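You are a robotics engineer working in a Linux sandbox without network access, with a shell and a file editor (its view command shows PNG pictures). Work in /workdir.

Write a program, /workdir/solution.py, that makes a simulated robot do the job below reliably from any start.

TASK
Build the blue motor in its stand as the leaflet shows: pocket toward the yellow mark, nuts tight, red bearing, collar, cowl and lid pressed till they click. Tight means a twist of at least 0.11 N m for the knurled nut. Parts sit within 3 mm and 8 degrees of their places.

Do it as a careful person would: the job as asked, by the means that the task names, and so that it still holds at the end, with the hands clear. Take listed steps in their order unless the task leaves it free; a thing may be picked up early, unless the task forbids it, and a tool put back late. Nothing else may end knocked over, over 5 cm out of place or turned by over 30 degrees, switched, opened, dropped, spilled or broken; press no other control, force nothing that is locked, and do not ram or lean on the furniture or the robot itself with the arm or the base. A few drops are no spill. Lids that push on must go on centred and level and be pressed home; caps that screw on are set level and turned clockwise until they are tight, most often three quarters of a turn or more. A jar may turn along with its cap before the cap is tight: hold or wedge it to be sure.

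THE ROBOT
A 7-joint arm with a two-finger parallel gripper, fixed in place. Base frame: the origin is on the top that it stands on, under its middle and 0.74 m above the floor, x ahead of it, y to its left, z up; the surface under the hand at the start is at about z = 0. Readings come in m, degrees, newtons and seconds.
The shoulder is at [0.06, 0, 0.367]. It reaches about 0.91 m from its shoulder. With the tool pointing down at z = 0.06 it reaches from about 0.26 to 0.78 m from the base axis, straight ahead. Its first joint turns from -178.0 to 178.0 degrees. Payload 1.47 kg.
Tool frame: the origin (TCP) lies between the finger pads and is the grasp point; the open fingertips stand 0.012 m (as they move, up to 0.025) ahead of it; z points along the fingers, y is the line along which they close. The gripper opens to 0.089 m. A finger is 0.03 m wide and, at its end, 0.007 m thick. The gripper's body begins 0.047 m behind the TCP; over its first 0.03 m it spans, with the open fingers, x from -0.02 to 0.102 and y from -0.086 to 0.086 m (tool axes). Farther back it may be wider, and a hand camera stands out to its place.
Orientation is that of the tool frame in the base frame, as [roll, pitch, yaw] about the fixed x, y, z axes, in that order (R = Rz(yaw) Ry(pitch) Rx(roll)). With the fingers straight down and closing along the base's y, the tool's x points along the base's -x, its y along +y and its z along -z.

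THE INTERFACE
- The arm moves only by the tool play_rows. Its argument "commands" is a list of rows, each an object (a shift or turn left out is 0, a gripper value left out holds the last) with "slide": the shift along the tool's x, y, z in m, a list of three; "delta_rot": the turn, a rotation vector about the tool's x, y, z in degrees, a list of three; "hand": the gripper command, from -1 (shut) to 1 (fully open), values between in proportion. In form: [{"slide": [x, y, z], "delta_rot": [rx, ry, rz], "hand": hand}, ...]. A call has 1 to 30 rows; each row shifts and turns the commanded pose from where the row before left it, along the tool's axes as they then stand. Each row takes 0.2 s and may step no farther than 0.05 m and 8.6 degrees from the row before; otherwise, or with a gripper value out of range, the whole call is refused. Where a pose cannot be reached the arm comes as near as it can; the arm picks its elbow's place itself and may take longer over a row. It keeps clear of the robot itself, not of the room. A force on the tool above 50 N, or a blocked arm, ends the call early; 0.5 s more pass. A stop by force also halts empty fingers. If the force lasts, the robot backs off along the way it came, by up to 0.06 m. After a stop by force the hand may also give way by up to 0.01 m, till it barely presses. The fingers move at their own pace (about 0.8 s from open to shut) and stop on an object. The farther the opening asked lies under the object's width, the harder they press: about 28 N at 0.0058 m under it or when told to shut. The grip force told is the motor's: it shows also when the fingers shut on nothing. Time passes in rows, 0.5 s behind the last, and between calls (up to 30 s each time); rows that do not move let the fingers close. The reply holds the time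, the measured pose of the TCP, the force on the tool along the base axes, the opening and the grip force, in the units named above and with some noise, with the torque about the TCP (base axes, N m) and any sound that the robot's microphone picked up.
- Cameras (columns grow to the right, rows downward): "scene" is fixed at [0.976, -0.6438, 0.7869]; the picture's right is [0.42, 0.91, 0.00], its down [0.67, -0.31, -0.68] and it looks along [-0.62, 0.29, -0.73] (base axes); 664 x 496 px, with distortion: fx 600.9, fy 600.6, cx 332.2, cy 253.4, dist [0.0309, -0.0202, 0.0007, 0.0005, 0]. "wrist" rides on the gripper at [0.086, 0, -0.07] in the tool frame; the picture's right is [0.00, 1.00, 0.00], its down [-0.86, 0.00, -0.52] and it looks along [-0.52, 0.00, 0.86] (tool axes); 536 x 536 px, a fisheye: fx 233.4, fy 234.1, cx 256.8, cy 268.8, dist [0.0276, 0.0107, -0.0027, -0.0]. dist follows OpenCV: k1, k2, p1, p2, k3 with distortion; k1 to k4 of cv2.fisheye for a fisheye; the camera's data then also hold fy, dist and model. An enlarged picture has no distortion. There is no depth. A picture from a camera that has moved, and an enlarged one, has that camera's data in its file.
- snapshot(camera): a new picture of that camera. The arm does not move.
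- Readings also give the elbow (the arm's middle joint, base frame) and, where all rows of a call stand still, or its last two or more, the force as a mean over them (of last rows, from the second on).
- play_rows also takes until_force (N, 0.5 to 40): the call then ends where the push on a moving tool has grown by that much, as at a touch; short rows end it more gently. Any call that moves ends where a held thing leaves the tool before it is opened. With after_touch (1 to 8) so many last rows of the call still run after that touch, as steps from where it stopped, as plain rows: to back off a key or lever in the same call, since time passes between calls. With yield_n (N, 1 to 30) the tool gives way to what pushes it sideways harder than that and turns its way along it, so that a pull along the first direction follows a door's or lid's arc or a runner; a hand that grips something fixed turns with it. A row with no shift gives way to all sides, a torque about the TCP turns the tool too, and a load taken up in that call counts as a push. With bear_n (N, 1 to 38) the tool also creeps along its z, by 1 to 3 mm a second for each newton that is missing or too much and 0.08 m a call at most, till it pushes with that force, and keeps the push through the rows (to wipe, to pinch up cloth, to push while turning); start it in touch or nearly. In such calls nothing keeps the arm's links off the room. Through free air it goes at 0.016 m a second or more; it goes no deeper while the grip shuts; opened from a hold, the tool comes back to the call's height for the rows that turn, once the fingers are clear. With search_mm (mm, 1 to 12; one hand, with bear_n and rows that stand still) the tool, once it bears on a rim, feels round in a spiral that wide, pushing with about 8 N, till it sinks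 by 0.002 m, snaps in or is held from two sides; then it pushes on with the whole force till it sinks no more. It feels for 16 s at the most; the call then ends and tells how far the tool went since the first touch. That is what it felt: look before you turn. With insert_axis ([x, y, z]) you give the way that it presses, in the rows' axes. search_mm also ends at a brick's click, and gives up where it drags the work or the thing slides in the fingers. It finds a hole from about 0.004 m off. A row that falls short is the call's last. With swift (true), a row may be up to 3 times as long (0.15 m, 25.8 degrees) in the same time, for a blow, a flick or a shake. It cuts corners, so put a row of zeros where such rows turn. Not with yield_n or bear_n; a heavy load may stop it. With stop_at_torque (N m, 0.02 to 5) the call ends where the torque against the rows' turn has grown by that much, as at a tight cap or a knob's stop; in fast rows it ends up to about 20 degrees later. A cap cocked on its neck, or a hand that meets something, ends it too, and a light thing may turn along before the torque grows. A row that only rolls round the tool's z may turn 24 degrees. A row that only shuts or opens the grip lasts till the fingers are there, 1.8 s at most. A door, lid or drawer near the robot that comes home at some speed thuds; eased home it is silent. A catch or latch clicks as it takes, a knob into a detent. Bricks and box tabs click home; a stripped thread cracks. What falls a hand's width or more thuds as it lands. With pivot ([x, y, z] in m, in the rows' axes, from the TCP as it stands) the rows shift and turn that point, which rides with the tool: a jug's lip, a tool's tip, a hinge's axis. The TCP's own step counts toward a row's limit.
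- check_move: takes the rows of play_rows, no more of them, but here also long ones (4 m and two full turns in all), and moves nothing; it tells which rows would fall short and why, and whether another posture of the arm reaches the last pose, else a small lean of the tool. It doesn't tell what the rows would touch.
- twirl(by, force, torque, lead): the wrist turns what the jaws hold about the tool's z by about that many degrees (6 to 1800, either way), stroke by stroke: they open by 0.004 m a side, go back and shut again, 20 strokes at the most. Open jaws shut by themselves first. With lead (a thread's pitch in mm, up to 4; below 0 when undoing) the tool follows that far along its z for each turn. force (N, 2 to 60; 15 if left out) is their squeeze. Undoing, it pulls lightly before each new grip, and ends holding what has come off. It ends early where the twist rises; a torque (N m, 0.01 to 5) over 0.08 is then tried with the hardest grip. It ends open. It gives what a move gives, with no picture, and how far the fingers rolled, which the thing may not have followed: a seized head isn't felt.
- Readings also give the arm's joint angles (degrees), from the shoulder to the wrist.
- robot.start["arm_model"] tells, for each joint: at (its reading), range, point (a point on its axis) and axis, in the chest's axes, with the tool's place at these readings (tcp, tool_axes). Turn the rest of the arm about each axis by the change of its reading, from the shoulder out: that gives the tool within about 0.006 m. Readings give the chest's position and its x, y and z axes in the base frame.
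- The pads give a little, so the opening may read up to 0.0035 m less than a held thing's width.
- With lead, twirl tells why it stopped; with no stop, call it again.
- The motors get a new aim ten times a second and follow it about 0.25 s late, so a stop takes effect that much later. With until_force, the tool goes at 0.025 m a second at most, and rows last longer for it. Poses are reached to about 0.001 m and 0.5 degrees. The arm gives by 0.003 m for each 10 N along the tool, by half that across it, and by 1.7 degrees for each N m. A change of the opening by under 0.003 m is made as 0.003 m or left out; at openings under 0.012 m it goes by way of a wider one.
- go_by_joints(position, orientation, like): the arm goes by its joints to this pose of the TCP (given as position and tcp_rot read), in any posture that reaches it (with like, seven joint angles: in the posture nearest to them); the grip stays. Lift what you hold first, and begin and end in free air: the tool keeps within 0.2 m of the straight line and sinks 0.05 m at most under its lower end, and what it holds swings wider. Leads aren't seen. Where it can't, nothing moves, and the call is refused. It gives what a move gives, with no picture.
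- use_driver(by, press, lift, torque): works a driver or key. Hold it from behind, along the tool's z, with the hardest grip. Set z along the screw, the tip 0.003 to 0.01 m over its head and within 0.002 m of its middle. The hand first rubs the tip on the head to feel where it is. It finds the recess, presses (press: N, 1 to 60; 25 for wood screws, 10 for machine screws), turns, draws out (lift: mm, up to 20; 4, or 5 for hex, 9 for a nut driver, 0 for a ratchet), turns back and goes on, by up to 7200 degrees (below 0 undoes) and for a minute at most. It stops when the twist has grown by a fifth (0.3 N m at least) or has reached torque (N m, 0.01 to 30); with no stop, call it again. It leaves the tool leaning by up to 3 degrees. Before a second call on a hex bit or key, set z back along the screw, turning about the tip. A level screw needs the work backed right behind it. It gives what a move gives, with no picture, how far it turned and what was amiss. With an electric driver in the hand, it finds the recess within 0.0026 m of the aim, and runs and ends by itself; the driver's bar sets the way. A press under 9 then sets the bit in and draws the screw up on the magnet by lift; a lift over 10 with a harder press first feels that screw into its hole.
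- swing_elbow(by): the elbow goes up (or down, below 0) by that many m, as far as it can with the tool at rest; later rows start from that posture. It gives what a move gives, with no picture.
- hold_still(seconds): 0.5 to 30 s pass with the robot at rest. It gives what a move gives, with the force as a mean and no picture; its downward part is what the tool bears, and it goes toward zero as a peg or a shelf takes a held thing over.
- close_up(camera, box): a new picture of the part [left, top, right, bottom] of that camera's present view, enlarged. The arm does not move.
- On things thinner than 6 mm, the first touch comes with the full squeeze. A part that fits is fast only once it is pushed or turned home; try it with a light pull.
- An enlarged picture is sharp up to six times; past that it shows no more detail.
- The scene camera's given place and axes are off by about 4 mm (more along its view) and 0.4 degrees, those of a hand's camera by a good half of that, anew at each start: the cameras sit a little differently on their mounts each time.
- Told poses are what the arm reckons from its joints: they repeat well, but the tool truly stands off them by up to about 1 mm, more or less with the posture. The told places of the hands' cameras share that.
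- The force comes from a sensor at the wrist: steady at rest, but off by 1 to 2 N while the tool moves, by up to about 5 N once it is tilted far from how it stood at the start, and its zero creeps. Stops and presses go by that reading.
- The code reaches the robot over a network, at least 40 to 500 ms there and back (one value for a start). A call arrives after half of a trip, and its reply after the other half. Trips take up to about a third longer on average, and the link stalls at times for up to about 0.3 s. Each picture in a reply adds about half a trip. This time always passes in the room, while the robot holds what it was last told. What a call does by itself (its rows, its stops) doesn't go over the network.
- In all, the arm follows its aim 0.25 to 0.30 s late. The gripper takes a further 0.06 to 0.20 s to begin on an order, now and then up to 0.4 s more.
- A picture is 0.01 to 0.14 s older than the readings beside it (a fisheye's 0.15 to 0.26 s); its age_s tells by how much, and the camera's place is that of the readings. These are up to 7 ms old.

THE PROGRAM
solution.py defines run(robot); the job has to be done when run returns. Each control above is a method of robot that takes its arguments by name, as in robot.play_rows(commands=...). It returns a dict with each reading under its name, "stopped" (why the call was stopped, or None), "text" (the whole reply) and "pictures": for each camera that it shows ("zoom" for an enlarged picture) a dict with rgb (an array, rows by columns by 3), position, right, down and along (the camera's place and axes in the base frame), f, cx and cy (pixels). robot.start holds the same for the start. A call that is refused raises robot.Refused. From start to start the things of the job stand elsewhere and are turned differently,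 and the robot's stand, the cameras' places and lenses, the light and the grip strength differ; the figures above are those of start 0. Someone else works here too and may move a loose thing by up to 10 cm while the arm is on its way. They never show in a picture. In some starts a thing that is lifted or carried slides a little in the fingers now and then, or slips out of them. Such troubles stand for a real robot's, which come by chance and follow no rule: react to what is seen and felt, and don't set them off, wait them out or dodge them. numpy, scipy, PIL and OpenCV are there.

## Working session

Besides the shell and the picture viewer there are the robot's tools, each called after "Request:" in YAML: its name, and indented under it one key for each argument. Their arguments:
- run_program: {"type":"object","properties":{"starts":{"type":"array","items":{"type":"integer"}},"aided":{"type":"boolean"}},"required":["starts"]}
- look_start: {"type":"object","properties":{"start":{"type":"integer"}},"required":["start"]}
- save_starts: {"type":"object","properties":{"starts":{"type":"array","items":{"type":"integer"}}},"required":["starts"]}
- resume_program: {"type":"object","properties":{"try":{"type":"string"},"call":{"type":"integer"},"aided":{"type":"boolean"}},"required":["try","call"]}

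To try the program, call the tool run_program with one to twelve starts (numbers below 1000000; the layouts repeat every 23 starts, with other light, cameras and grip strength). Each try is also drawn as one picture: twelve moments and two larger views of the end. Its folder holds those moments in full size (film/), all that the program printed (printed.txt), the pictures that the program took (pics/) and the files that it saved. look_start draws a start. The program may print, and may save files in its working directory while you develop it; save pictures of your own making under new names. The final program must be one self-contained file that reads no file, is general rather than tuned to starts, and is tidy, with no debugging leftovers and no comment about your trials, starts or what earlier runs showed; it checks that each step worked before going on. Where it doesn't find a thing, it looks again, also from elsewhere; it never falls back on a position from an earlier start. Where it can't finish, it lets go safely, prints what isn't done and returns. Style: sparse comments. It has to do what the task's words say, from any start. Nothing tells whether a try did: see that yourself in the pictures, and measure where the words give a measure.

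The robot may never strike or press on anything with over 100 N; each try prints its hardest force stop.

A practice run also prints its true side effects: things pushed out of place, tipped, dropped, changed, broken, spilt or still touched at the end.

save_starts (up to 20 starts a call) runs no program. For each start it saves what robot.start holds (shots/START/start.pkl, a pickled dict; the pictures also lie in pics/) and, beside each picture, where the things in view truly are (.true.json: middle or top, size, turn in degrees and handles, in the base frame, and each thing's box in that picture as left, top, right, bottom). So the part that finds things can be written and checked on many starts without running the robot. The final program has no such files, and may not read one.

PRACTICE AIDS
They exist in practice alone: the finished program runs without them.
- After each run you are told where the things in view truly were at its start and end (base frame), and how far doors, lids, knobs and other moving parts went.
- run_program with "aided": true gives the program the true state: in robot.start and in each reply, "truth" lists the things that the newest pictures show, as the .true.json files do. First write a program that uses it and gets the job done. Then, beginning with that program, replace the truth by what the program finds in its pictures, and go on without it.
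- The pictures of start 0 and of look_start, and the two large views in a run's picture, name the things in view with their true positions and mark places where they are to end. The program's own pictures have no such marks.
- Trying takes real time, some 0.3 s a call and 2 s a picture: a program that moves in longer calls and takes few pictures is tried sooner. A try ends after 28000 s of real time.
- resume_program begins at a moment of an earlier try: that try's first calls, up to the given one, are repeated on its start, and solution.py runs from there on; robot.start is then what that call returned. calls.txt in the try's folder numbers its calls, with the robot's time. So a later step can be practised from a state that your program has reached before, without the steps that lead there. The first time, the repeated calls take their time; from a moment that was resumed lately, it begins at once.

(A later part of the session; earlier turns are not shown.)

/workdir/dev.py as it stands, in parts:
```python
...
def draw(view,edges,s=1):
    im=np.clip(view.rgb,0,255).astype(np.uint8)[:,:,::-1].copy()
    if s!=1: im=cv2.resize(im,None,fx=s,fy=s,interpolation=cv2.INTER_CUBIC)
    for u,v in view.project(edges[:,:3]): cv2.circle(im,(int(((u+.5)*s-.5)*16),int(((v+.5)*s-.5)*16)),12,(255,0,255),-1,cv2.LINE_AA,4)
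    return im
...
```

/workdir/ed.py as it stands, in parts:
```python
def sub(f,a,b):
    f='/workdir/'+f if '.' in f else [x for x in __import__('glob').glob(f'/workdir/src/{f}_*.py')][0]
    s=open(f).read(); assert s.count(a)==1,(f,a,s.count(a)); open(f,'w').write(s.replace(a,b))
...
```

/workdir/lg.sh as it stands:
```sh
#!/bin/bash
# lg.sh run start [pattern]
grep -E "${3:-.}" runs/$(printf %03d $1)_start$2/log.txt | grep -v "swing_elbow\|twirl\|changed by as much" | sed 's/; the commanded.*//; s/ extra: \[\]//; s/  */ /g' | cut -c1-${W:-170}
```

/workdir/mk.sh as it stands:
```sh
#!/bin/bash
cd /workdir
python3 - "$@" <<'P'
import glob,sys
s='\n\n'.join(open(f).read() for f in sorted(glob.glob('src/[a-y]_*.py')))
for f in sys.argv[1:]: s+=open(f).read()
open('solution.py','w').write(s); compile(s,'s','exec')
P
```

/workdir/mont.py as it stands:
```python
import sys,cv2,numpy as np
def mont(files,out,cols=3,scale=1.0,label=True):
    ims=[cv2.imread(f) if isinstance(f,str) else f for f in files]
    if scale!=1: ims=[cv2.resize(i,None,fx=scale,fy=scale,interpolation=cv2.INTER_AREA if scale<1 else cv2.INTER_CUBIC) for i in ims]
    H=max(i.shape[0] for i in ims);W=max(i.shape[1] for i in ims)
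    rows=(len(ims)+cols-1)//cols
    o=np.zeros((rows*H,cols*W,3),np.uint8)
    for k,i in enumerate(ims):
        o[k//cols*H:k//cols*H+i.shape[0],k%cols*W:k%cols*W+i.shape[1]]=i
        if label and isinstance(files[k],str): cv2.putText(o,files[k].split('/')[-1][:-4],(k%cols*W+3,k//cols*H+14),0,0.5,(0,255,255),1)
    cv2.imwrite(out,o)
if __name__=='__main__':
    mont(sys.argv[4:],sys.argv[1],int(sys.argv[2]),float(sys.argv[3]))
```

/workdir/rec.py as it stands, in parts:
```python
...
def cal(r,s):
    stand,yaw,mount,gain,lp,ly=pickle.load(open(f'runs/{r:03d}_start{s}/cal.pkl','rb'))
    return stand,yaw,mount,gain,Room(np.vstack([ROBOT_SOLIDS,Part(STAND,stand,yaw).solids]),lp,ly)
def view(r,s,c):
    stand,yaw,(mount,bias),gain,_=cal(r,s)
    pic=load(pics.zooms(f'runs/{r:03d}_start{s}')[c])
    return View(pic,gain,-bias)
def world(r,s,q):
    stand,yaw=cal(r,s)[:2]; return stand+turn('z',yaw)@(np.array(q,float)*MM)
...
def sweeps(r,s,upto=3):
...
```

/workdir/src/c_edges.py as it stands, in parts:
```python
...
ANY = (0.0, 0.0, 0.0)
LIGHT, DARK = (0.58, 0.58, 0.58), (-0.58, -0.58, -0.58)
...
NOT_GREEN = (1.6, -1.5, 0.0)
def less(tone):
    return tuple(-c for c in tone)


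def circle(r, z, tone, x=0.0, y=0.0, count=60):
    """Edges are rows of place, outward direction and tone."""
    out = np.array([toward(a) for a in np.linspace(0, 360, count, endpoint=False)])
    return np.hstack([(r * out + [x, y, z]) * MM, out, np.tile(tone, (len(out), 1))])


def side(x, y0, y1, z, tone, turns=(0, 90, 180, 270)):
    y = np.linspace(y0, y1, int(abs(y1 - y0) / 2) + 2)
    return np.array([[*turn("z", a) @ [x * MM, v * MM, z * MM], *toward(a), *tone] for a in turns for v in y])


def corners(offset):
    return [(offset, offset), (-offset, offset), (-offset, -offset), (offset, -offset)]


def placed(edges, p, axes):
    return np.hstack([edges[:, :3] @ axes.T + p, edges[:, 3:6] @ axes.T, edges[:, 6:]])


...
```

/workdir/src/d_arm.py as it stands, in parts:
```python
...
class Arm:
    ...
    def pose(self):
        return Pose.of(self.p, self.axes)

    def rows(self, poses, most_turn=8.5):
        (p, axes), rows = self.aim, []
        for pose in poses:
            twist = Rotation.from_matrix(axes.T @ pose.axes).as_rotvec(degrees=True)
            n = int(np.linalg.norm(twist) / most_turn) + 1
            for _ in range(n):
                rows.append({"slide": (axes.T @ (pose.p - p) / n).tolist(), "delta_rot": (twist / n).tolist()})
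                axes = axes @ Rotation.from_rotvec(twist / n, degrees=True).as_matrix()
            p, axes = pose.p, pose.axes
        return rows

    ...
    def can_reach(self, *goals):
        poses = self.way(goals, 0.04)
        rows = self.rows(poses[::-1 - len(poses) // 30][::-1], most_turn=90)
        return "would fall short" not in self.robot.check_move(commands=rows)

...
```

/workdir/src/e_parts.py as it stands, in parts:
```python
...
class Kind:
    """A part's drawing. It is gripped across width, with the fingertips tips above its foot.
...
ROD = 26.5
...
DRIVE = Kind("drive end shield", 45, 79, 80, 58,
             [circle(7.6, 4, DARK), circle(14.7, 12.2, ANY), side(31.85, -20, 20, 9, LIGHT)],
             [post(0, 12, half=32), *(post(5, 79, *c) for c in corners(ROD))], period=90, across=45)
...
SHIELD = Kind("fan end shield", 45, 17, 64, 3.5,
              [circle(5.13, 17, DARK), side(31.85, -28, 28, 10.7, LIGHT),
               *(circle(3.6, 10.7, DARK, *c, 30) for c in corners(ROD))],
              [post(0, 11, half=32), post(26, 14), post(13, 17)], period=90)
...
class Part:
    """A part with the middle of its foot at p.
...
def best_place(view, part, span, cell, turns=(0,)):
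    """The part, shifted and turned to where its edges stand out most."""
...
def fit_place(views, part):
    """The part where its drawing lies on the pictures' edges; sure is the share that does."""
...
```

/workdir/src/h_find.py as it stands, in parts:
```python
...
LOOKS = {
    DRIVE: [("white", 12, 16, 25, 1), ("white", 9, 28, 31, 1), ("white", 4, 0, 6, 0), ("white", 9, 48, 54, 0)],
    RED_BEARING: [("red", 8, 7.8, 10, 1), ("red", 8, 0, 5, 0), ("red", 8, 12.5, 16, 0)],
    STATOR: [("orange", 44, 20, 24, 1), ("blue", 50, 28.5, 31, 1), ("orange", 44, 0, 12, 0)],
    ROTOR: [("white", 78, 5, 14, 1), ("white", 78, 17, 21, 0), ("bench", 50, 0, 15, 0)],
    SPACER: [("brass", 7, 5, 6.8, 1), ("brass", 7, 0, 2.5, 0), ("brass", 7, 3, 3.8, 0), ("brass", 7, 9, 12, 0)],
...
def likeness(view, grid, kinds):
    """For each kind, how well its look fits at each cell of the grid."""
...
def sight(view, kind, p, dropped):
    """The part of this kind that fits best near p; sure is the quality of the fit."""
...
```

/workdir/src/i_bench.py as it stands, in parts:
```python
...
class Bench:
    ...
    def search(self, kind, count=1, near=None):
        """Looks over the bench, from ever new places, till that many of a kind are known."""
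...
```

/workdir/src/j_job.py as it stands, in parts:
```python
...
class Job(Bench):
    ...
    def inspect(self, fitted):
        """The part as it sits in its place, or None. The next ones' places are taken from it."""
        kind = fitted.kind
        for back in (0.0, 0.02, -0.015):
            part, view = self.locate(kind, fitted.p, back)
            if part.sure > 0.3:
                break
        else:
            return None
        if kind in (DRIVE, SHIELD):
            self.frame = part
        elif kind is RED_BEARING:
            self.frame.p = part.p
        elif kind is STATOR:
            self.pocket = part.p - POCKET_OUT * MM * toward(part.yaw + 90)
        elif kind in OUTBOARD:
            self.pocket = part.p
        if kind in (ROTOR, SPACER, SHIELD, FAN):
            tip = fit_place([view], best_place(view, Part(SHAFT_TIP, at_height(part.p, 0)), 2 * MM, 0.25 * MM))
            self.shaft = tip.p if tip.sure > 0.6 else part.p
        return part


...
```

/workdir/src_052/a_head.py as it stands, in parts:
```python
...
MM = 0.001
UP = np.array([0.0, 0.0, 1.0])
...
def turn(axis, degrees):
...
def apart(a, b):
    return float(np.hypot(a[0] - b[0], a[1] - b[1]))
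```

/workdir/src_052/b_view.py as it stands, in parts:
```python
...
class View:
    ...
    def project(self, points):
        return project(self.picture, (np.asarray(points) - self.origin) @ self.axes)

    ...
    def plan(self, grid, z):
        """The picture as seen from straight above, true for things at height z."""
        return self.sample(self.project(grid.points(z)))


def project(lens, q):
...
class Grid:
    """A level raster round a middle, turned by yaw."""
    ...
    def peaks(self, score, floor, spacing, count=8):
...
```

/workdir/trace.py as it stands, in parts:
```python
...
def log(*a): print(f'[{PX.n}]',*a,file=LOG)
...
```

```bash
cd /workdir && cat > sl.py <<'P'
import re,glob,sys,collections,numpy as np
out=collections.defaultdict(list)
for f in sorted(glob.glob('runs/0[4-9][0-9]_start*/log.txt')):
    if int(f[5:8])<int(sys.argv[1]): continue
    L=open(f).read().split('\n')
    for i,l in enumerate(L):
        m=re.match(r"\[(\d+)\] TROUBLE Slipped\('(.*?)'\) (.*?) \[(.*?)\]",l)
        if m:
            a=next((x for x in L[i:] if '] after' in x),'')
            t=re.search(r'TRUE \[(.*?)\].*tilt(\d+)',a)
            p=np.array(m[4].split(),float)
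            out[m[3]].append(('N' if m[2]!='test' else 't')+'%d/%d>%s'%(np.hypot(*p[:2]),p[2]-90*(m[2]=='test'),t[2]+('F' if float(t[1].split()[2])<-50 else '') if t else '?'))
for k,v in out.items(): print(k,' '.join(sorted(v)))
P
python3 sl.py 41; ls runs/058_start629 runs/058_start629/pics | head -30
```

```text
capacitor N123/24>0 N133/35>90 t131/45>90 t132/55>0 t138/40>90 t146/35>0 t153/23>0 t155/9>90
knurled nut N102/65>180 N145/21>90 N149/154>0 N154/25>90 N204/25>90 N85/152>180 t108/64>0 t109/153>90 t110/153>90 t117/66>90 t118/24>180 t119/154>56 t119/25>90 t123/24>90 t123/25>155 t130/44>90 t134/40>0 t138/24>90 t141/50>180 t147/23>90 t152/153>180 t153/10>90 t175/25>0 t354/24>0 t59/153>90 t72/152>0 t78/153>180 t82/65>180
fan N120/132>0 N210/25>0 t122/153>0 t136/24>0 t152/24>0 t309/24>0 t311/40>180 t320/56>180 t64/153>0 t98/152>0
collar N114/25>0 N183/24>0 N202/24>180 N52/144>0 t102/25>0 t107/151>180 t109/39>180 t120/152>180 t128/38>180 t130/39>0 t133/124>0F t153/123>90 t175/23>0
fan end shield N150/152>0 N155/81>0 N174/11>22 N182/24>0 N240/25>0 N242/34>22 N275/25>0 t123/102>0 t127/189>174 t134/54>0 t140/152>0 t144/96>0 t150/82>0 t151/25>0 t161/53>0 t199/35>0 t263/22>0
rotor N106/84>90 N120/47>90 N123/81>0 N234/66>90 t110/133>0 t113/133>0 t123/120>0 t126/64>0 t183/38>0 t188/133>0 t98/133>0 t99/133>0
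drive end shield N130/27>0 N134/65>0 N143/25>0 N175/47>0 N227/24>9 N296/25>0 N72/65>93 N95/65>0 t108/64>0 t11/-28>6 t124/64>5 t145/64>0 t147/65>0 t160/65>0 t218/64>0 t71/64>5
stator N114/135>0 N160/134>0 N207/25>0 N282/57>0 t121/135>0 t138/145>0 t144/134>0 t151/64>0 t152/34>0 t169/95>0 t172/35>0 t206/24>0 t86/134>180 t88/134>0
spacer N120/81>0 N133/108>0 N160/24>0 N181/25>0 t123/25>0 t124/139>0 t124/65>180 t130/25>0 t150/53>0 t151/153>0 t74/153>180
lid N114/157>180 N121/25>180 N135/85>0 N211/24>0 t110/34>0
green bearing N113/153>0 N133/154>0 t107/153>180 t107/154>180 t117/34>0 t134/124>0 t134/50>0
cowl t112/152>0 t124/80>0 t148/24>0 t160/25>0 t179/23>0 t192/23>0
red bearing N121/47>0 t110/133>0 t111/133>0 t113/119>0 t211/24>0 t254/24>0 t94/133>0
runs/058_start629:
cal.pkl
calls.txt
film
film.png
joints.txt
log.txt
pics
printed.txt
solution.py

runs/058_start629/pics:
000_scene.json
000_scene.png
000_wrist.json
000_wrist.png
006_wrist.json
006_wrist.png
007_zoom.json
007_zoom.png
012_zoom.json
012_zoom.png
013_wrist.json
013_wrist.png
017_zoom.json
017_zoom.png
018_wrist.json
018_wrist.png
023_zoom.json
023_zoom.png
```

```bash
cd /workdir && cat pics.py; W=200 ./lg.sh 58 629 | sed -n 1,22p; ls runs/058_start629/pics | sed -n 60,130p | grep png | tr '\n' ' '; cat rec.py; cat exp13.py
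```

```text
import sys,glob,json,cv2,re
from mont import mont
def zooms(run):
    """call number -> picture file"""
    calls=[l.split() for l in open(f'{run}/calls.txt')]; n=[int(c[0]) for c in calls if c[3]=='close_up']
    return dict(zip(n,sorted(glob.glob(f'{run}/pics/*zoom.png'),key=lambda f:int(re.findall(r'(\d+)_zoom',f)[0]))))
if __name__=='__main__':
    ims=[]
    for a in sys.argv[3:]:
        r,s,c=a.split(':'); Z=zooms(f'runs/{int(r):03d}_start{s}'); lo,hi=(c.split('-')*2)[:2]
        for n in Z:
            if int(lo)<=n<=int(hi):
                im=cv2.imread(Z[n]); cv2.putText(im,f'{s}:{n}',(4,22),0,0.8,(0,255,255),2); ims.append(im)
    mont(ims,'v/a.png',int(sys.argv[1]),float(sys.argv[2]))
[2] go_by_joints [ 40. -11. 1. 117. 0. 74. -0.]
[44] sweep [-260. -0. 0.]
[53] sweep [20. 0. 0.]
[62] sweep [300. -0. 0.]
[62] survey [442.7 335.4 0. ] 44.9 mount [ 2. -1.5 -3. -1. 4.9 -3.1] [-1. 1.1 0. -1. 1. 0. ] gain [0.89, 0.91, 0.96] knurl:0.98 knurl:0.97 drive:0.96 red b:0.93 capac:0.73 stato:0.59 lid:0.62 fan e:0.
[68] measure drive end shield [-181.3 -116. 0. ] 0.98 TRUE [-181. -115.2 40. ] z[0.0, 0.079] tilt0 yaw43.0
[77] lift drive end shield [-181.2 -116. 0. ] cost 0.4 tilt 0 roll -23 w 79.6 [ 0. -0. 73.4] 
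[79] in hand drive d [-0.1 -0.1 0. ] q 0.88 [-181.3 -116.1 0. ] w 79.6 TRUE [-181.7 -115.9 40. ] z[0.0, 0.079] tilt0 yaw43.0
[79] via [-181.2 -116.2] [-210. -90.] [-0. 0.]
[82] * play_rows {} stopped in row 6: the held thing left the tool
[82] TROUBLE Slipped('a part slipped out of the fingers') drive end shield [-60.2 -39.9 65. ]
[92] sweep [-60.2 -39.9 0. ]
[92] after TRUE [-145.1 -18.3 31. ] z[-0.003, 0.064] tilt93 yaw-130.0
[100] sweep [-260. 100. 0.]
[107] sweep [ 20. 100. 0.]
[114] sweep [300. 100. 0.]
[122] sweep [-260. -120. 0.]
[129] sweep [ 20. -120. 0.]
[136] sweep [ 300. -120. 0.]
[143] sweep [-380. -0. 0.]
[150] sweep [-120. 0. 0.]
[157] sweep [160. -0. 0.]
061_wrist.png 065_zoom.png 066_zoom.png 067_zoom.png 068_zoom.png 069_zoom.png 070_zoom.png 071_wrist.png 076_zoom.png 077_zoom.png 078_wrist.png 085_zoom.png 092_zoom.png 104_zoom.png 105_zoom.png 106_zoom.png 107_zoom.png 108_wrist.png 113_zoom.png 114_zoom.png 115_zoom.png 116_zoom.png 117_wrist.png 121_zoom.png 122_zoom.png 123_zoom.png 124_zoom.png 125_wrist.png 129_zoom.png 130_zoom.png 131_zoom.png 132_zoom.png 133_wrist.png 138_zoom.png 139_zoom.png 140_zoom.png from dev import *
import pics,re
def cal(r,s):
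    stand,yaw,mount,gain,lp,ly=pickle.load(open(f'runs/{r:03d}_start{s}/cal.pkl','rb'))
    return stand,yaw,mount,gain,Room(np.vstack([ROBOT_SOLIDS,Part(STAND,stand,yaw).solids]),lp,ly)
def view(r,s,c):
    stand,yaw,(mount,bias),gain,_=cal(r,s)
    pic=load(pics.zooms(f'runs/{r:03d}_start{s}')[c])
    return View(pic,gain,-bias)
def world(r,s,q):
    stand,yaw=cal(r,s)[:2]; return stand+turn('z',yaw)@(np.array(q,float)*MM)
def wides(run):
    calls=[l.split() for l in open(f'{run}/calls.txt')]; n=[int(c[0]) for c in calls if c[3]=='snapshot']
    fs=sorted(glob.glob(f'{run}/pics/*wrist.png'),key=lambda f:int(re.findall(r'(\d+)_wrist',f)[0]))
    return dict(zip(n[::-1],fs[::-1]))
CAMAX=np.array([[0,1,0],[-0.857,0,-0.515],[-0.515,0,0.857]]).T
def sweeps(r,s,upto=3):
    run=f'runs/{r:03d}_start{s}'; stand,yaw,(mount,bias),gain,_=cal(r,s); Z=pics.zooms(run); Wd=wides(run)
    for l in [l for l in open(run+'/log.txt') if '] sweep' in l][:upto]:
        m=re.match(r'\[(\d+)\] sweep \[([^\]]*)\]',l); c=int(m[1]); mid=world(r,s,m[2].split())
        w=load(Wd[c]); hand=camera_axes(w)@CAMAX.T; err=mount@hand.T-bias; vs=[]; k=c-1
        while k in Z: vs.append(View(load(Z[k]),gain,err)); k-=1
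        hx,hy=(0.16,0.235) if len(vs)>4 else (0.14,0.14)
        yield stitched([View(w,gain,err),*sorted(vs,key=lambda v:v.picture['f'])],Grid(mid,hx+0.06,hy+0.06,0.5*MM,yaw)),Grid(mid,hx+0.04,hy+0.03,MM,yaw)


_grip=Arm.grip
def grip(s,o):
    r=_grip(s,o)
    if o==0:
        s.rest(); log('shut w %.1f'%(s.opening*1000),rel(s.tips),r['ft_force']); v=JOB.eye.look(PART.edges,0.01); log('  ',tru(FAN,PART.p))
    return r
Arm.grip=grip
def build(job):
    global PART
    job.find_stand(); job.frame=Part(DRIVE,job.stand,job.yaw); job.survey()
    for _ in range(3):
        PART=part=job.choose(FAN,None)
        if apart(part.p,SHOULDER)>0.75: job.fetch(part)
Job.build=build
```

View /workdir/runs/058_start629/film.png

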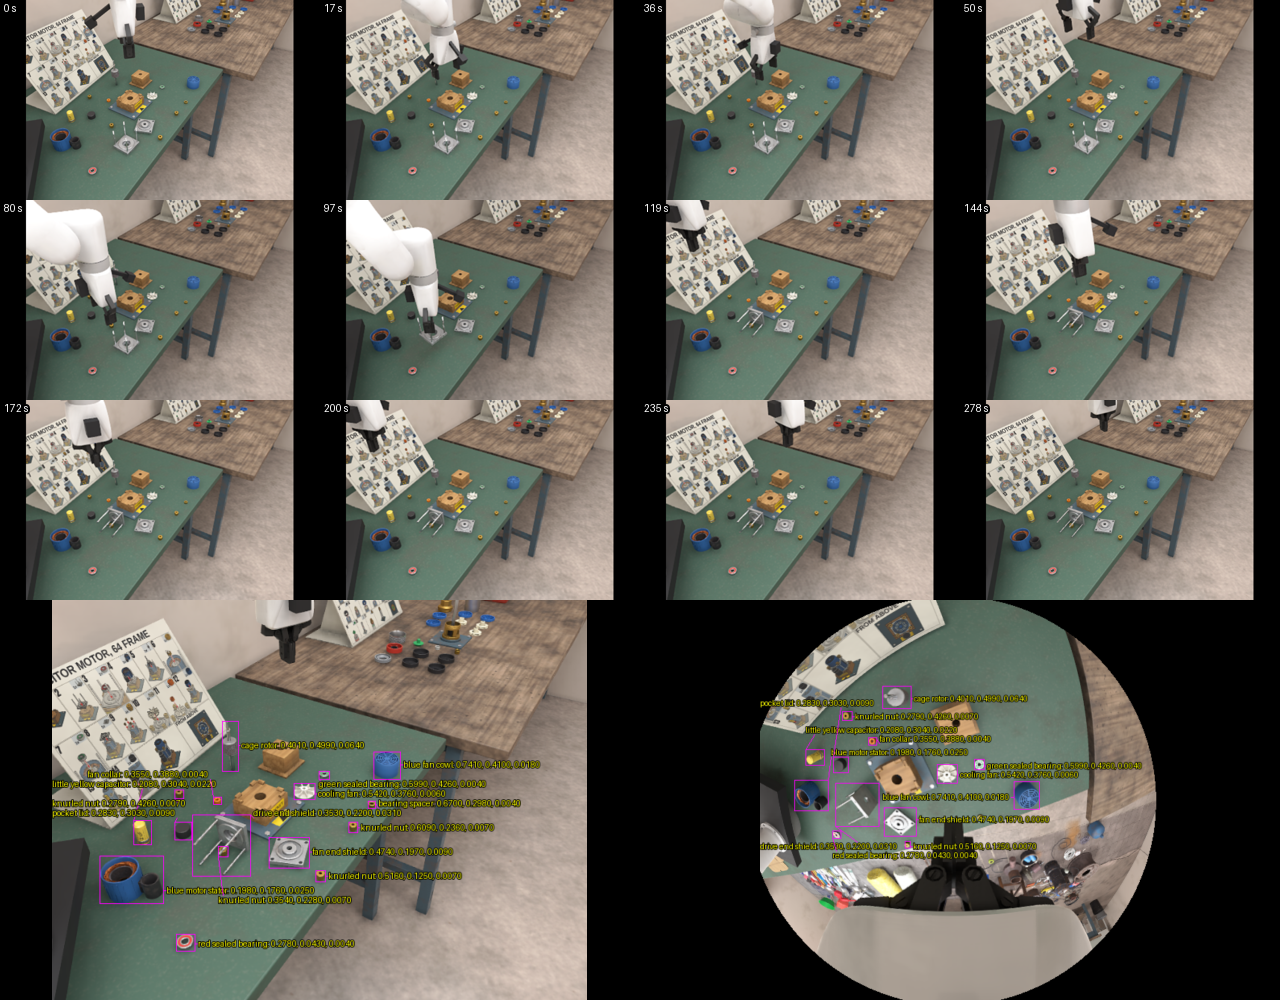

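```bash
cd /workdir && cat dev.py | head -20; cat > t60.py <<'P'
from rec import *
from mont import mont
ims=[]
for k,(v,g) in enumerate(sweeps(58,629,12)):
    if k in (3,7,8,11):
        c=world(58,629,[-145,-18,0]); im=v.plan(Grid(c,0.09,0.09,0.0004,cal(58,629)[1]),0.03)
        ims.append(np.clip(im,0,255).astype(np.uint8)[::-1,:,::-1].copy())
mont(ims,'v/a.png',4,0.8)
P
./mk.sh; python3 t60.py
```

```text
import glob,pickle,sys
for f in sorted(glob.glob('/workdir/src/[a-y]_*.py')): exec(compile(open(f).read(),f,'exec'))
from truth import *
from mont import mont
np.set_printoptions(precision=3,suppress=True,linewidth=150)
def draw(view,edges,s=1):
    im=np.clip(view.rgb,0,255).astype(np.uint8)[:,:,::-1].copy()
    if s!=1: im=cv2.resize(im,None,fx=s,fy=s,interpolation=cv2.INTER_CUBIC)
    for u,v in view.project(edges[:,:3]): cv2.circle(im,(int(((u+.5)*s-.5)*16),int(((v+.5)*s-.5)*16)),12,(255,0,255),-1,cv2.LINE_AA,4)
    return im
def grid_img(view,o,ex,ey,x0,x1,y0,y1,s,grid=5,gamma=0.8):
    xs=np.arange(x0,x1,s);ys=np.arange(y0,y1,s)
    X,Y=np.meshgrid(xs,ys)
    im=view.sample(view.project(o+(X[...,None]*np.array(ex)+Y[...,None]*np.array(ey))/1000))[:,:,::-1]
    im=(255*np.clip(im/255.,0,1)**gamma).astype(np.uint8).copy()
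    if grid:
        ov=im.copy()
        for x in range(int(np.ceil(x0/grid))*grid,int(x1),grid):
            c=int(round((x-x0)/s)); cv2.line(ov,(c,0),(c,len(ys)),(0,0,255),1)
        for y in range(int(np.ceil(y0/grid))*grid,int(y1),grid):
```

View /workdir/v/a.png

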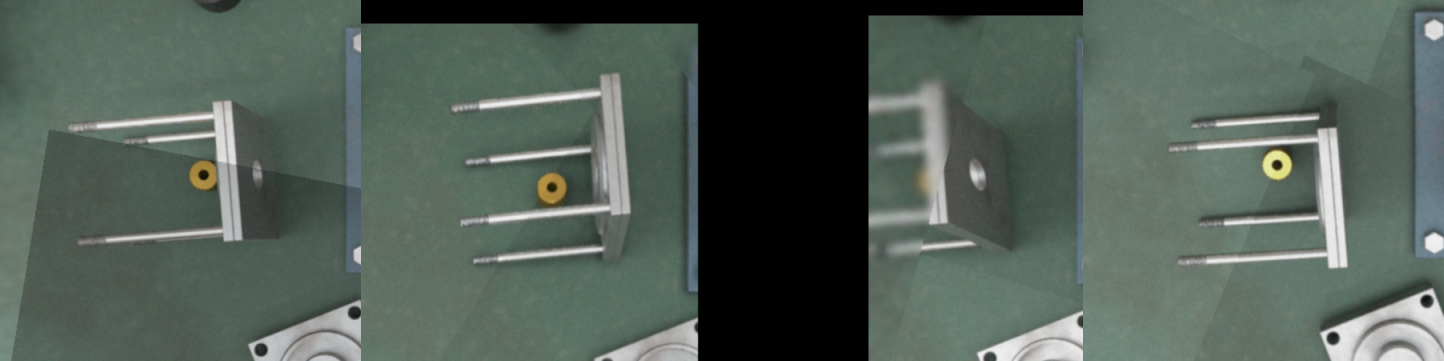

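```bash
cd /workdir && tail -32 runs/058_start627/log.txt | grep -v "r=f(s\|\^^^" | cut -c1-190; W=170 ./lg.sh 58 627 | grep -n "" | sed -n '/\[553\]/,/\[566\]/p' | head -20; cat ed.py
```

```text
    self.search(kind, near=near)
  File "solution.py", line 1209, in search
    self.chart(*self.sweep(middle, 0.14, 0.14, roll))
  File "solution.py", line 1782, in g
  File "solution.py", line 1163, in sweep
    self.travel(Pose(at_height(SHOULDER + r * toward(az), 0.33), az + roll))
  File "solution.py", line 1070, in travel
    self.go(*self.way_over(goal))
  File "solution.py", line 1048, in go
    if not self.arm.follow(stage):
  File "solution.py", line 1839, in follow
    if not ARMED: return _follow(s,poses,**o)
  File "solution.py", line 359, in follow
    self.note(self.robot.play_rows(commands=rows[first:first + 30], **options))
  File "solution.py", line 1767, in g
    s.n+=1; s.last=r=f(**a)
           ~~~~~~~~~~~~^^
Refused: row 2 steps farther than a row can; nothing moved
[933]    * play_rows {} out of reach, approached as far as the arm can: row 6 (row 6: the arm is stretched; short by 0.011 m and 1.0 degrees)
103:[553] TROUBLE test drop at seat fan end shield 22 mm over entry
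104:[562] locate fan end shield [ 0. -1. 96.] yaw -6.0 q 0.19 TRUE [ 1.2 -1.4 125. ] z[0.116, 0.134] tilt0 yaw-133.0
105:[565] locate fan end shield [ 0.2 -5.5 96. ] yaw 2.6 q 0.34 TRUE [ 1.2 -1.4 125. ] z[0.116, 0.134] tilt0 yaw-133.0
106:[570] locate pocket [ 1.7 -49.1 49. ] yaw 2.6 q 1.00 
107:[570] DONE fan end shield t 915 shaft [ 0.2 -5.5 96. ]
108:[576] measure knurled nut [ 21.4 121.8 0. ] 0.99 TRUE [ 22.2 121.7 7. ] z[0.0, 0.014] tilt0 yaw-27.0
109:[585] lift knurled nut [ 21.4 121.9 0. ] cost 0.0 tilt 0 roll 0 w 15.6 [ 0. 0. 31.1] 
110:[587] in hand knurl d [-0.4 -0. -0. ] q 0.99 [ 21.4 122.1 0. ] w 15.6 TRUE [ 21.5 122.4 7. ] z[0.0, 0.014] tilt0 yaw-27.0
111:[587] via [ 21.3 122.1] [ 21.3 122.1] [25.5 22.1]
112:[591] in hand knurl d [-0.2 -0. -0. ] q 0.98 [ 24.8 21.9 152.5] w 15.6 TRUE [ 25.2 22.7 160. ] z[0.152, 0.167] tilt0 yaw-30.0
113:[593] TROUBLE test drop at seat knurled nut 14 mm over entry
114:[605] screw [ 27.3 26.2 116.3] 1060.0 None
115:[608] screw [ 25.5 26.8 113.2] 1080.0 None
116:[611] screw [ 27.7 26.1 114.8] 184.0 the twist at the wrist rose to the torque asked for
117:[614] screw [ 27.1 26.2 115.3] 43.0 the twist at the wrist rose to the torque asked for
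118:[629] bear 4 yield_n tips [ 25.8 21.9 120.7] w 0.0 [-2.48, -1.47, 2.77]
119:[630] DONE knurled nut t 1179 shaft [ 0.2 -5.5 96. ]
120:[636] measure knurled nut [-115.8 -113.1 0. ] 0.99 TRUE [-115.9 -113.4 7. ] z[0.0, 0.014] tilt0 yaw-48.0
121:[649] lift knurled nut [-115.9 -113.2 0. ] cost 0.0 tilt 0 roll 0 w 15.6 [-0.3 0. 31.3] 
122:[651] in hand knurl d [-0.3 0.1 -0. ] q 0.95 [-115.7 -113. 0. ] w 15.6 TRUE [-115.9 -113.4 7. ] z[0.0, 0.014] tilt0 yaw-48.0
def sub(f,a,b):
    f='/workdir/'+f if '.' in f else [x for x in __import__('glob').glob(f'/workdir/src/{f}_*.py')][0]
    s=open(f).read(); assert s.count(a)==1,(f,a,s.count(a)); open(f,'w').write(s.replace(a,b))
def between(f,a,b,new):
    f='/workdir/'+f if '.' in f else [x for x in __import__('glob').glob(f'/workdir/src/{f}_*.py')][0]
    s=open(f).read(); assert s.count(a)==1,(f,a,s.count(a)); i=s.index(a); j=s.index(b,i) if b else len(s); open(f,'w').write(s[:i]+new+s[j:])
```

```bash
cd /workdir && cp -r src src_058 && PYTHONPATH=. python3 - <<'P'
from ed import *
sub('d','def rows(self, poses, most_turn=8.5):','def rows(self, poses, size=1):')
sub('d','n = int(np.linalg.norm(twist) / most_turn) + 1','n = int(max(np.linalg.norm(twist) / 8.5, np.linalg.norm(pose.p - p) / 0.049) / size) + 1')
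sub('d','most_turn=90)','size=10)')
sub('j','if part.sure > 0.3:\n                break','if part.sure > 0.58:\n                break')
P
cat > t61.py <<'P'
from rec import *
import time
def rods(z): return [side(26.5+s*2.5*o, s*-39, s*29, z, tone, (180-90*s,)) for s in (-1,1) for o,tone in ((1,NOT_GREEN),(-1,less(NOT_GREEN)))]
LD=Kind(DRIVE.name,55,64,58,42,[*rods(57),side(37,-30,30,64,ANY,(0,)),side(28,-22,22,64,less(NOT_GREEN),(0,)),side(32,-36,-29,64,NOT_GREEN,(90,)),side(32,29,36,64,NOT_GREEN,(270,))],[np.array([0,0,0,40,32,0,64])*MM],360,upright=DRIVE)
LOOKS[LD]=[("white",58,24,42,1),("white",58,0,16,0),("white",58,52,60,0)]
ims=[]
c=world(58,629,[-145,-18,0])
for k,(v,g) in enumerate(sweeps(58,629,12)):
    if k in (3,7,11):
        sc=likeness(v,g,[LD])[LD]; print([(round(s,2),round(apart(xy,c)*1000)) for s,xy in g.peaks(sc,0.12,0.04,10)])
        t=time.time()
        r=best_place(v,Part(LD,c),0.016,2*MM,np.arange(0,360,5)); p=sight(v,LD,r.p,True); print(time.time()-t,p.sure,(p.p-c)*1000,p.yaw)
        u=v.project(c[None]+0.04*UP)[0].astype(int); im=draw(v,p.edges); ims.append(im[max(0,u[1]-170):u[1]+170,max(0,u[0]-170):u[0]+170].copy())
mont(ims,'v/a.png',4,1.3)
P
python3 t61.py
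```

```text
[(0.28, 170), (0.26, 166), (0.26, 260), (0.23, 280), (0.22, 80), (0.22, 173), (0.22, 4), (0.21, 249), (0.21, 215), (0.21, 116)]
0.356433629989624 0.3380952380952381 [ 6.923 -5.207  0.   ] 49.45250591387829
[(0.25, 65), (0.24, 303), (0.22, 5), (0.22, 128), (0.2, 230), (0.2, 206), (0.2, 192), (0.2, 259), (0.19, 82), (0.18, 200)]
0.369626522064209 0.19523809523809524 [ 18.289 -20.146   0.   ] 49.34478099761702
[(0.26, 64), (0.25, 4), (0.22, 98), (0.21, 117), (0.21, 143), (0.17, 56), (0.16, 61), (0.13, 148)]
0.36258459091186523 0.32857142857142857 [-6.659  6.757  0.   ] 49.107898686457936
```

View /workdir/v/a.png

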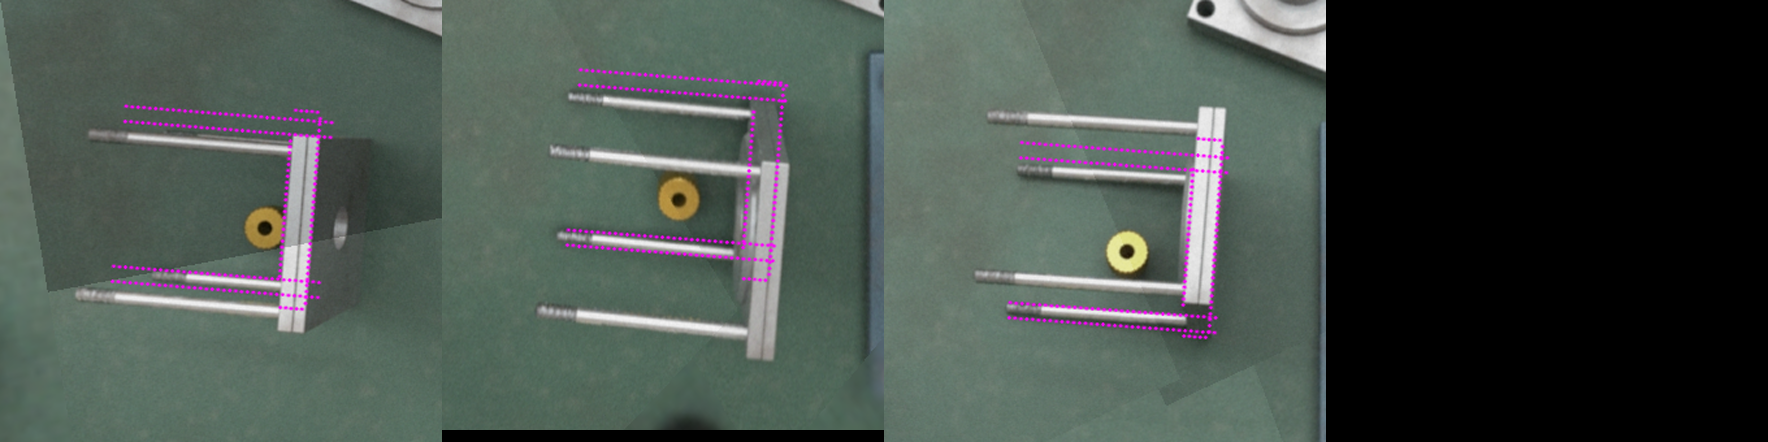

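```bash
cd /workdir && sed -i 's/s\*-39, s\*29/s*-26, s*39/; s/r=best_place(v,Part(LD,c),0.016,2\*MM,np.arange(0,360,5)); p=sight(v,LD,r.p,True)/p=max((sight(v,LD,at_height(xy,0),True) for _,xy in g.peaks(sc,0.12,0.04,10)),key=lambda p:p.sure); print([round(sight(v,LD,at_height(xy,0),True).sure,2) for _,xy in g.peaks(sc,0.12,0.04,10)])/' t61.py && python3 t61.py
```

```text
[(0.28, 170), (0.26, 166), (0.26, 260), (0.23, 280), (0.22, 80), (0.22, 173), (0.22, 4), (0.21, 249), (0.21, 215), (0.21, 116)]
[0.0, 0.0, 0.07, 0.06, 0.16, 0.17, 0.48, 0.17, 0.0, 0.16]
2.566572904586792 0.4752475247524752 [ 1.068 -0.007  0.   ] 49.39901108663793
[(0.25, 65), (0.24, 303), (0.22, 5), (0.22, 128), (0.2, 230), (0.2, 206), (0.2, 192), (0.2, 259), (0.19, 82), (0.18, 200)]
[0.32, 0.03, 0.47, 0.14, 0.05, 0.04, 0.06, 0.17, 0.16, 0.04]
2.7558510303497314 0.46534653465346537 [ 1.293 -0.806  0.   ] 50.010017031268816
[(0.26, 64), (0.25, 4), (0.22, 98), (0.21, 117), (0.21, 143), (0.17, 56), (0.16, 61), (0.13, 148)]
[0.12, 0.4, 0.08, 0.14, 0.05, 0.23, 0.28, 0.04]
2.418455123901367 0.400990099009901 [ 1.097 -0.147  0.   ] 409.2448856319043
```

View /workdir/v/a.png

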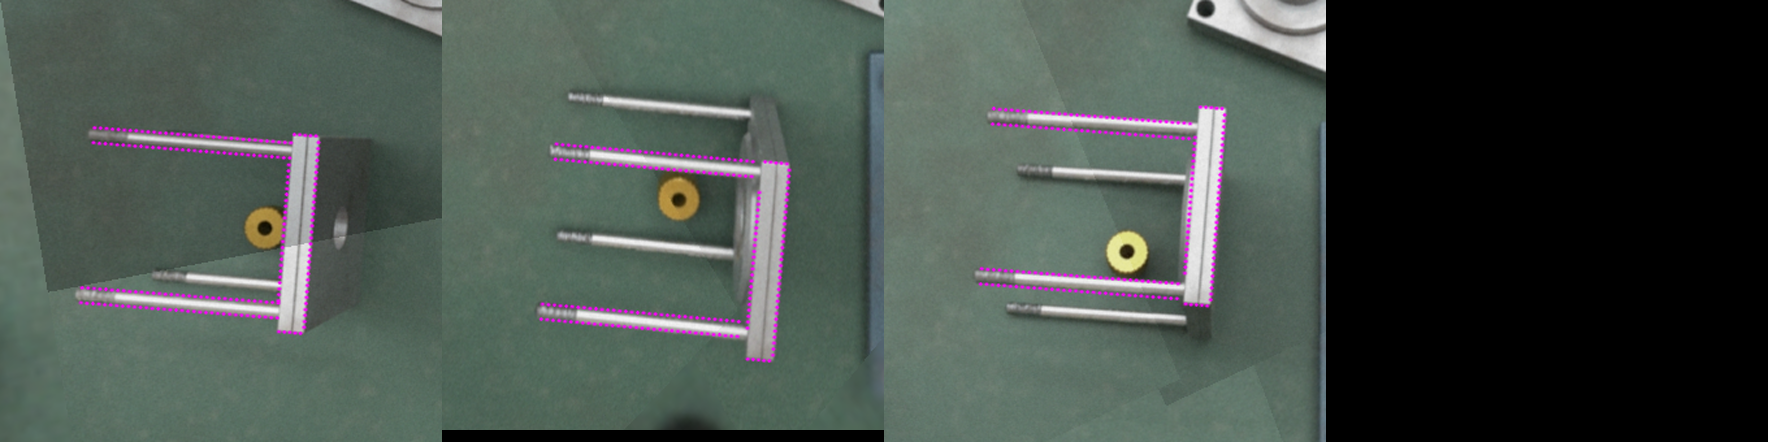

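```bash
cd /workdir && cat > t61.py <<'P'
from rec import *
def mk(r,x0,x1):
    E=[*(side(26.5+o*r,s*-26,s*32,58.5,tone,(180-90*s,)) for s in (-1,1) for o,tone in ((1,LIGHT),(-1,DARK))),side(x1,-30,30,64,LIGHT,(0,)),side(x0,-22,22,64,DARK,(0,))]
    return Kind(DRIVE.name,55,64,58,42,[placed(np.vstack(E),[0,0,-2*MM],turn("y",-3))],[np.array([0,0,0,40,32,0,64])*MM],360,upright=DRIVE)
c=world(58,629,[-145,-18,0])
V=[v for k,(v,g) in enumerate(sweeps(58,629,12)) if k in (3,7,11)]
for r in (1.6,1.9,2.2):
  for x0,x1 in ((30.5,39.5),(31,39.5),(31.5,39.5)):
    LD=mk(r,x0,x1); print(r,x0,[(round(p.sure,2),((p.p-c)*1000).round(1)[:2].tolist()) for p in (sight(v,LD,c,True) for v in V)])
P
python3 t61.py
```

```text
1.6 30.5 [(0.63, [1.4, 1.0]), (0.64, [1.3, 0.4]), (0.58, [3.1, 0.1])]
1.6 31 [(0.67, [1.4, 0.9]), (0.7, [1.3, 0.4]), (0.66, [3.1, 0.0])]
1.6 31.5 [(0.54, [1.4, 0.9]), (0.57, [1.3, 0.4]), (0.68, [2.2, -0.0])]
1.9 30.5 [(0.62, [1.2, 1.2]), (0.78, [1.2, 0.6]), (0.6, [2.1, 0.2])]
1.9 31 [(0.65, [1.2, 1.1]), (0.85, [1.1, 0.6]), (0.68, [2.0, 0.2])]
1.9 31.5 [(0.52, [1.2, 1.1]), (0.73, [1.1, 0.5]), (0.62, [2.0, 0.2])]
2.2 30.5 [(0.61, [2.7, -0.4]), (0.56, [0.9, 0.8]), (0.55, [1.8, 0.4])]
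2.2 31 [(0.64, [2.7, -0.4]), (0.62, [0.9, 0.8]), (0.63, [1.8, 0.4])]
2.2 31.5 [(0.45, [1.0, 2.7]), (0.51, [0.9, 0.7]), (0.57, [1.8, 0.4])]
```

```bash
cd /workdir && W=200 ./lg.sh 58 631 "measure.*fan end|lift.*fan end|set_down|TROUBLE" | sed -n 1,16p; W=200 ./lg.sh 48 408 "measure.*stator|lift.*stator|set_down|TROUBLE" | sed -n 1,8p
```

```text
[81] set_down [ 90.1 134.9 0. ]
[105] set_down [-119.6 -15.1 0. ]
[198] TROUBLE Slipped('a part slipped out of the fingers') stator [ -16.9 -113.5 135. ]
[299] TROUBLE test drop at seat spacer 7 mm over entry
[344] measure fan end shield [388.2 67.6 0. ] 0.97 TRUE [388.4 66.9 9. ] z[0.0, 0.017] tilt0 yaw62.0
[356] lift fan end shield [388.3 67.5 0. ] cost 6.0 tilt 30 roll 13 w 63.9 [-15.2 -0. 24.3] 
[369] set_down [239.8 -45.5 0. ]
[375] measure fan end shield [239.9 -45.4 0. ] 1.00 TRUE [239.3 -45.7 9. ] z[0.0, 0.017] tilt0 yaw53.0
[386] lift fan end shield [239.9 -45.4 0. ] cost 0.2 tilt 0 roll 14 w 63.9 [-0.2 0. 24. ] 
[399] TROUBLE Slipped('test') fan end shield [-21.2 126. 279.2]
[414] measure fan end shield LEAN 6 [-3.2 90.2 0. ] 0.63 TRUE [-3.3 89.3 10. ] z[-0.003, 0.023] tilt174 yaw-151.0
[429] lift fan end shield [-3.1 90.1 0. ] cost 8.7 tilt 38 roll -118 w 63.9 [-1.7 0. 33.9] 
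[453] set_down [ -59.7 -179. 0. ]
[465] measure fan end shield [ -60.2 -179.5 0. ] 0.60 TRUE [-3.3 89.3 10. ] z[-0.003, 0.023] tilt174 yaw-151.0
[477] lift fan end shield [ -60.2 -179.4 0. ] cost 0.4 tilt 0 roll -26 w 63.9 [-0.9 0. 24. ] 
[503] TROUBLE Blocked('the fan end shield does not go into its place') fan end shield [ -2.2 -1.1 127.8]
[80] set_down [ 44.4 134.5 0. ]
[103] set_down [-179.2 90.8 0. ]
[188] measure stator [-116.1 -83.1 0. ] 0.81 TRUE [-99.9 -86.4 25. ] z[0.0, 0.05] tilt0 yaw124.0
[200] lift stator [-116.3 -83.2 0. ] cost 0.1 tilt 0 roll -7 w 62.0 [ 0.6 0. 54.2] 
[207] TROUBLE Slipped('test') stator [-84.2 -20.8 224.7]
[222] measure stator [-203.7 -37.1 0. ] 0.55 TRUE [-219.5 -34.9 25. ] z[0.0, 0.05] tilt180 yaw127.0
[231] lift stator [-203.8 -37.1 0. ] cost 2.5 tilt -8 roll -40 w 62.0 [ 9.2 -0. 55. ] 
[236] set_down [-135.5 -44.9 0. ]
```

```bash
cd /workdir && python3 pics.py 4 0.7 58:631:373 58:631:412 58:631:463 48:408:220
```

```text
(no output)
```

View /workdir/v/a.png

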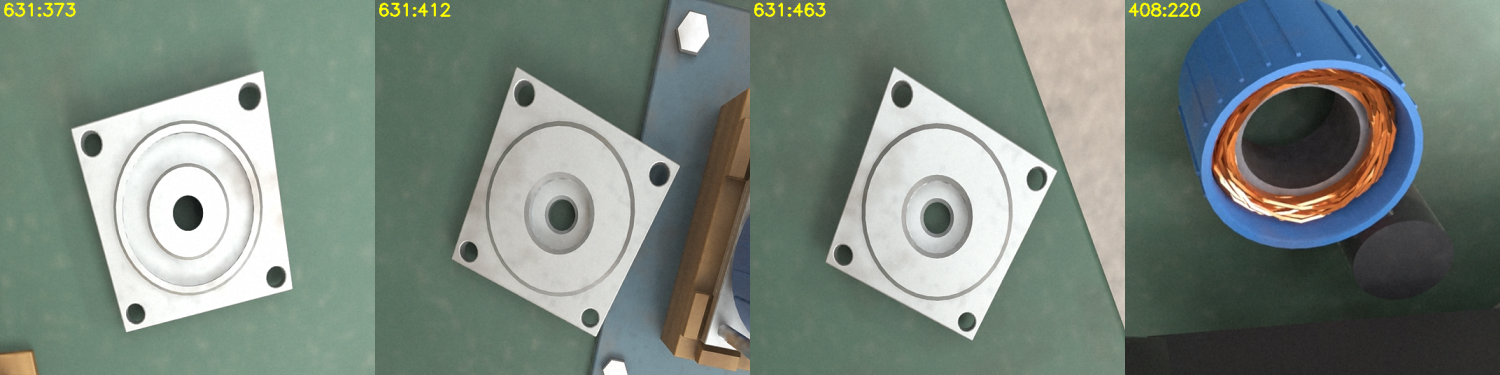

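```bash
cd /workdir && cat > t62.py <<'P'
from rec import *
def mk(z,r1,r2,zt=17):
    return Kind('s',45,17,64,1,[side(31.85,-28,28,z,LIGHT),*(circle(3.6,z,DARK,*c,20) for c in corners(ROD)),circle(r1,zt,DARK),circle(r2,zt,ANY)],period=90,upright=SHIELD)
T=[(view(58,631,463),world(58,631,[-60.2,-179.5,0])),(view(58,631,373),world(58,631,[239.9,-45.4,0])),(view(58,631,342),world(58,631,[388.2,67.6,0]))]
F=[sight(v,SHIELD,p,False) for v,p in T]; print([round(f.sure,2) for f in F])
for z in (13,14,15):
 for r1 in (11,11.5):
  for r2 in (27.5,28,28.5):
    K=mk(z,r1,r2); print(z,r1,r2,[round(fit_place([v],best_place(v,Part(K,f.p,f.yaw),4*MM,0.5*MM)).sure,2) for (v,p),f in zip(T,F)])
P
python3 t62.py
```

```text
[0.58, 1.0, 0.99]
13 11 27.5 [0.78, 0.67, 0.68]
13 11 28 [0.62, 0.66, 0.66]
13 11 28.5 [0.64, 0.64, 0.67]
13 11.5 27.5 [0.76, 0.66, 0.68]
13 11.5 28 [0.59, 0.66, 0.66]
13 11.5 28.5 [0.62, 0.64, 0.67]
14 11 27.5 [0.84, 0.57, 0.59]
14 11 28 [0.66, 0.59, 0.56]
14 11 28.5 [0.74, 0.55, 0.57]
14 11.5 27.5 [0.83, 0.57, 0.58]
14 11.5 28 [0.64, 0.59, 0.56]
14 11.5 28.5 [0.72, 0.56, 0.56]
15 11 27.5 [0.84, 0.53, 0.56]
15 11 28 [0.72, 0.55, 0.55]
15 11 28.5 [0.73, 0.53, 0.54]
15 11.5 27.5 [0.82, 0.54, 0.55]
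15 11.5 28 [0.7, 0.55, 0.55]
15 11.5 28.5 [0.71, 0.53, 0.53]
```

```bash
cd /workdir && sed -i 's/for z in (13,14,15):/for z in (14,14.5):/; s/for r1 in (11,11.5):/for r1 in (10.8,11.2):/; s/for r2 in (27.5,28,28.5):/for r2 in (26.5,26.8,27.1,27.4):/; s/circle(r1,zt,DARK)/circle(r1,zt,ANY)/' t62.py && python3 t62.py
```

```text
[0.58, 1.0, 0.99]
14 10.8 26.5 [0.74, 0.63, 0.65]
14 10.8 26.8 [0.72, 0.63, 0.64]
14 10.8 27.1 [0.81, 0.58, 0.58]
14 10.8 27.4 [0.91, 0.57, 0.59]
14 11.2 26.5 [0.81, 0.63, 0.65]
14 11.2 26.8 [0.8, 0.63, 0.64]
14 11.2 27.1 [0.86, 0.59, 0.58]
14 11.2 27.4 [0.98, 0.57, 0.58]
14.5 10.8 26.5 [0.8, 0.6, 0.62]
14.5 10.8 26.8 [0.72, 0.62, 0.63]
14.5 10.8 27.1 [0.74, 0.56, 0.57]
14.5 10.8 27.4 [0.89, 0.55, 0.57]
14.5 11.2 26.5 [0.89, 0.61, 0.63]
14.5 11.2 26.8 [0.81, 0.62, 0.64]
14.5 11.2 27.1 [0.81, 0.57, 0.57]
14.5 11.2 27.4 [0.99, 0.55, 0.57]
```

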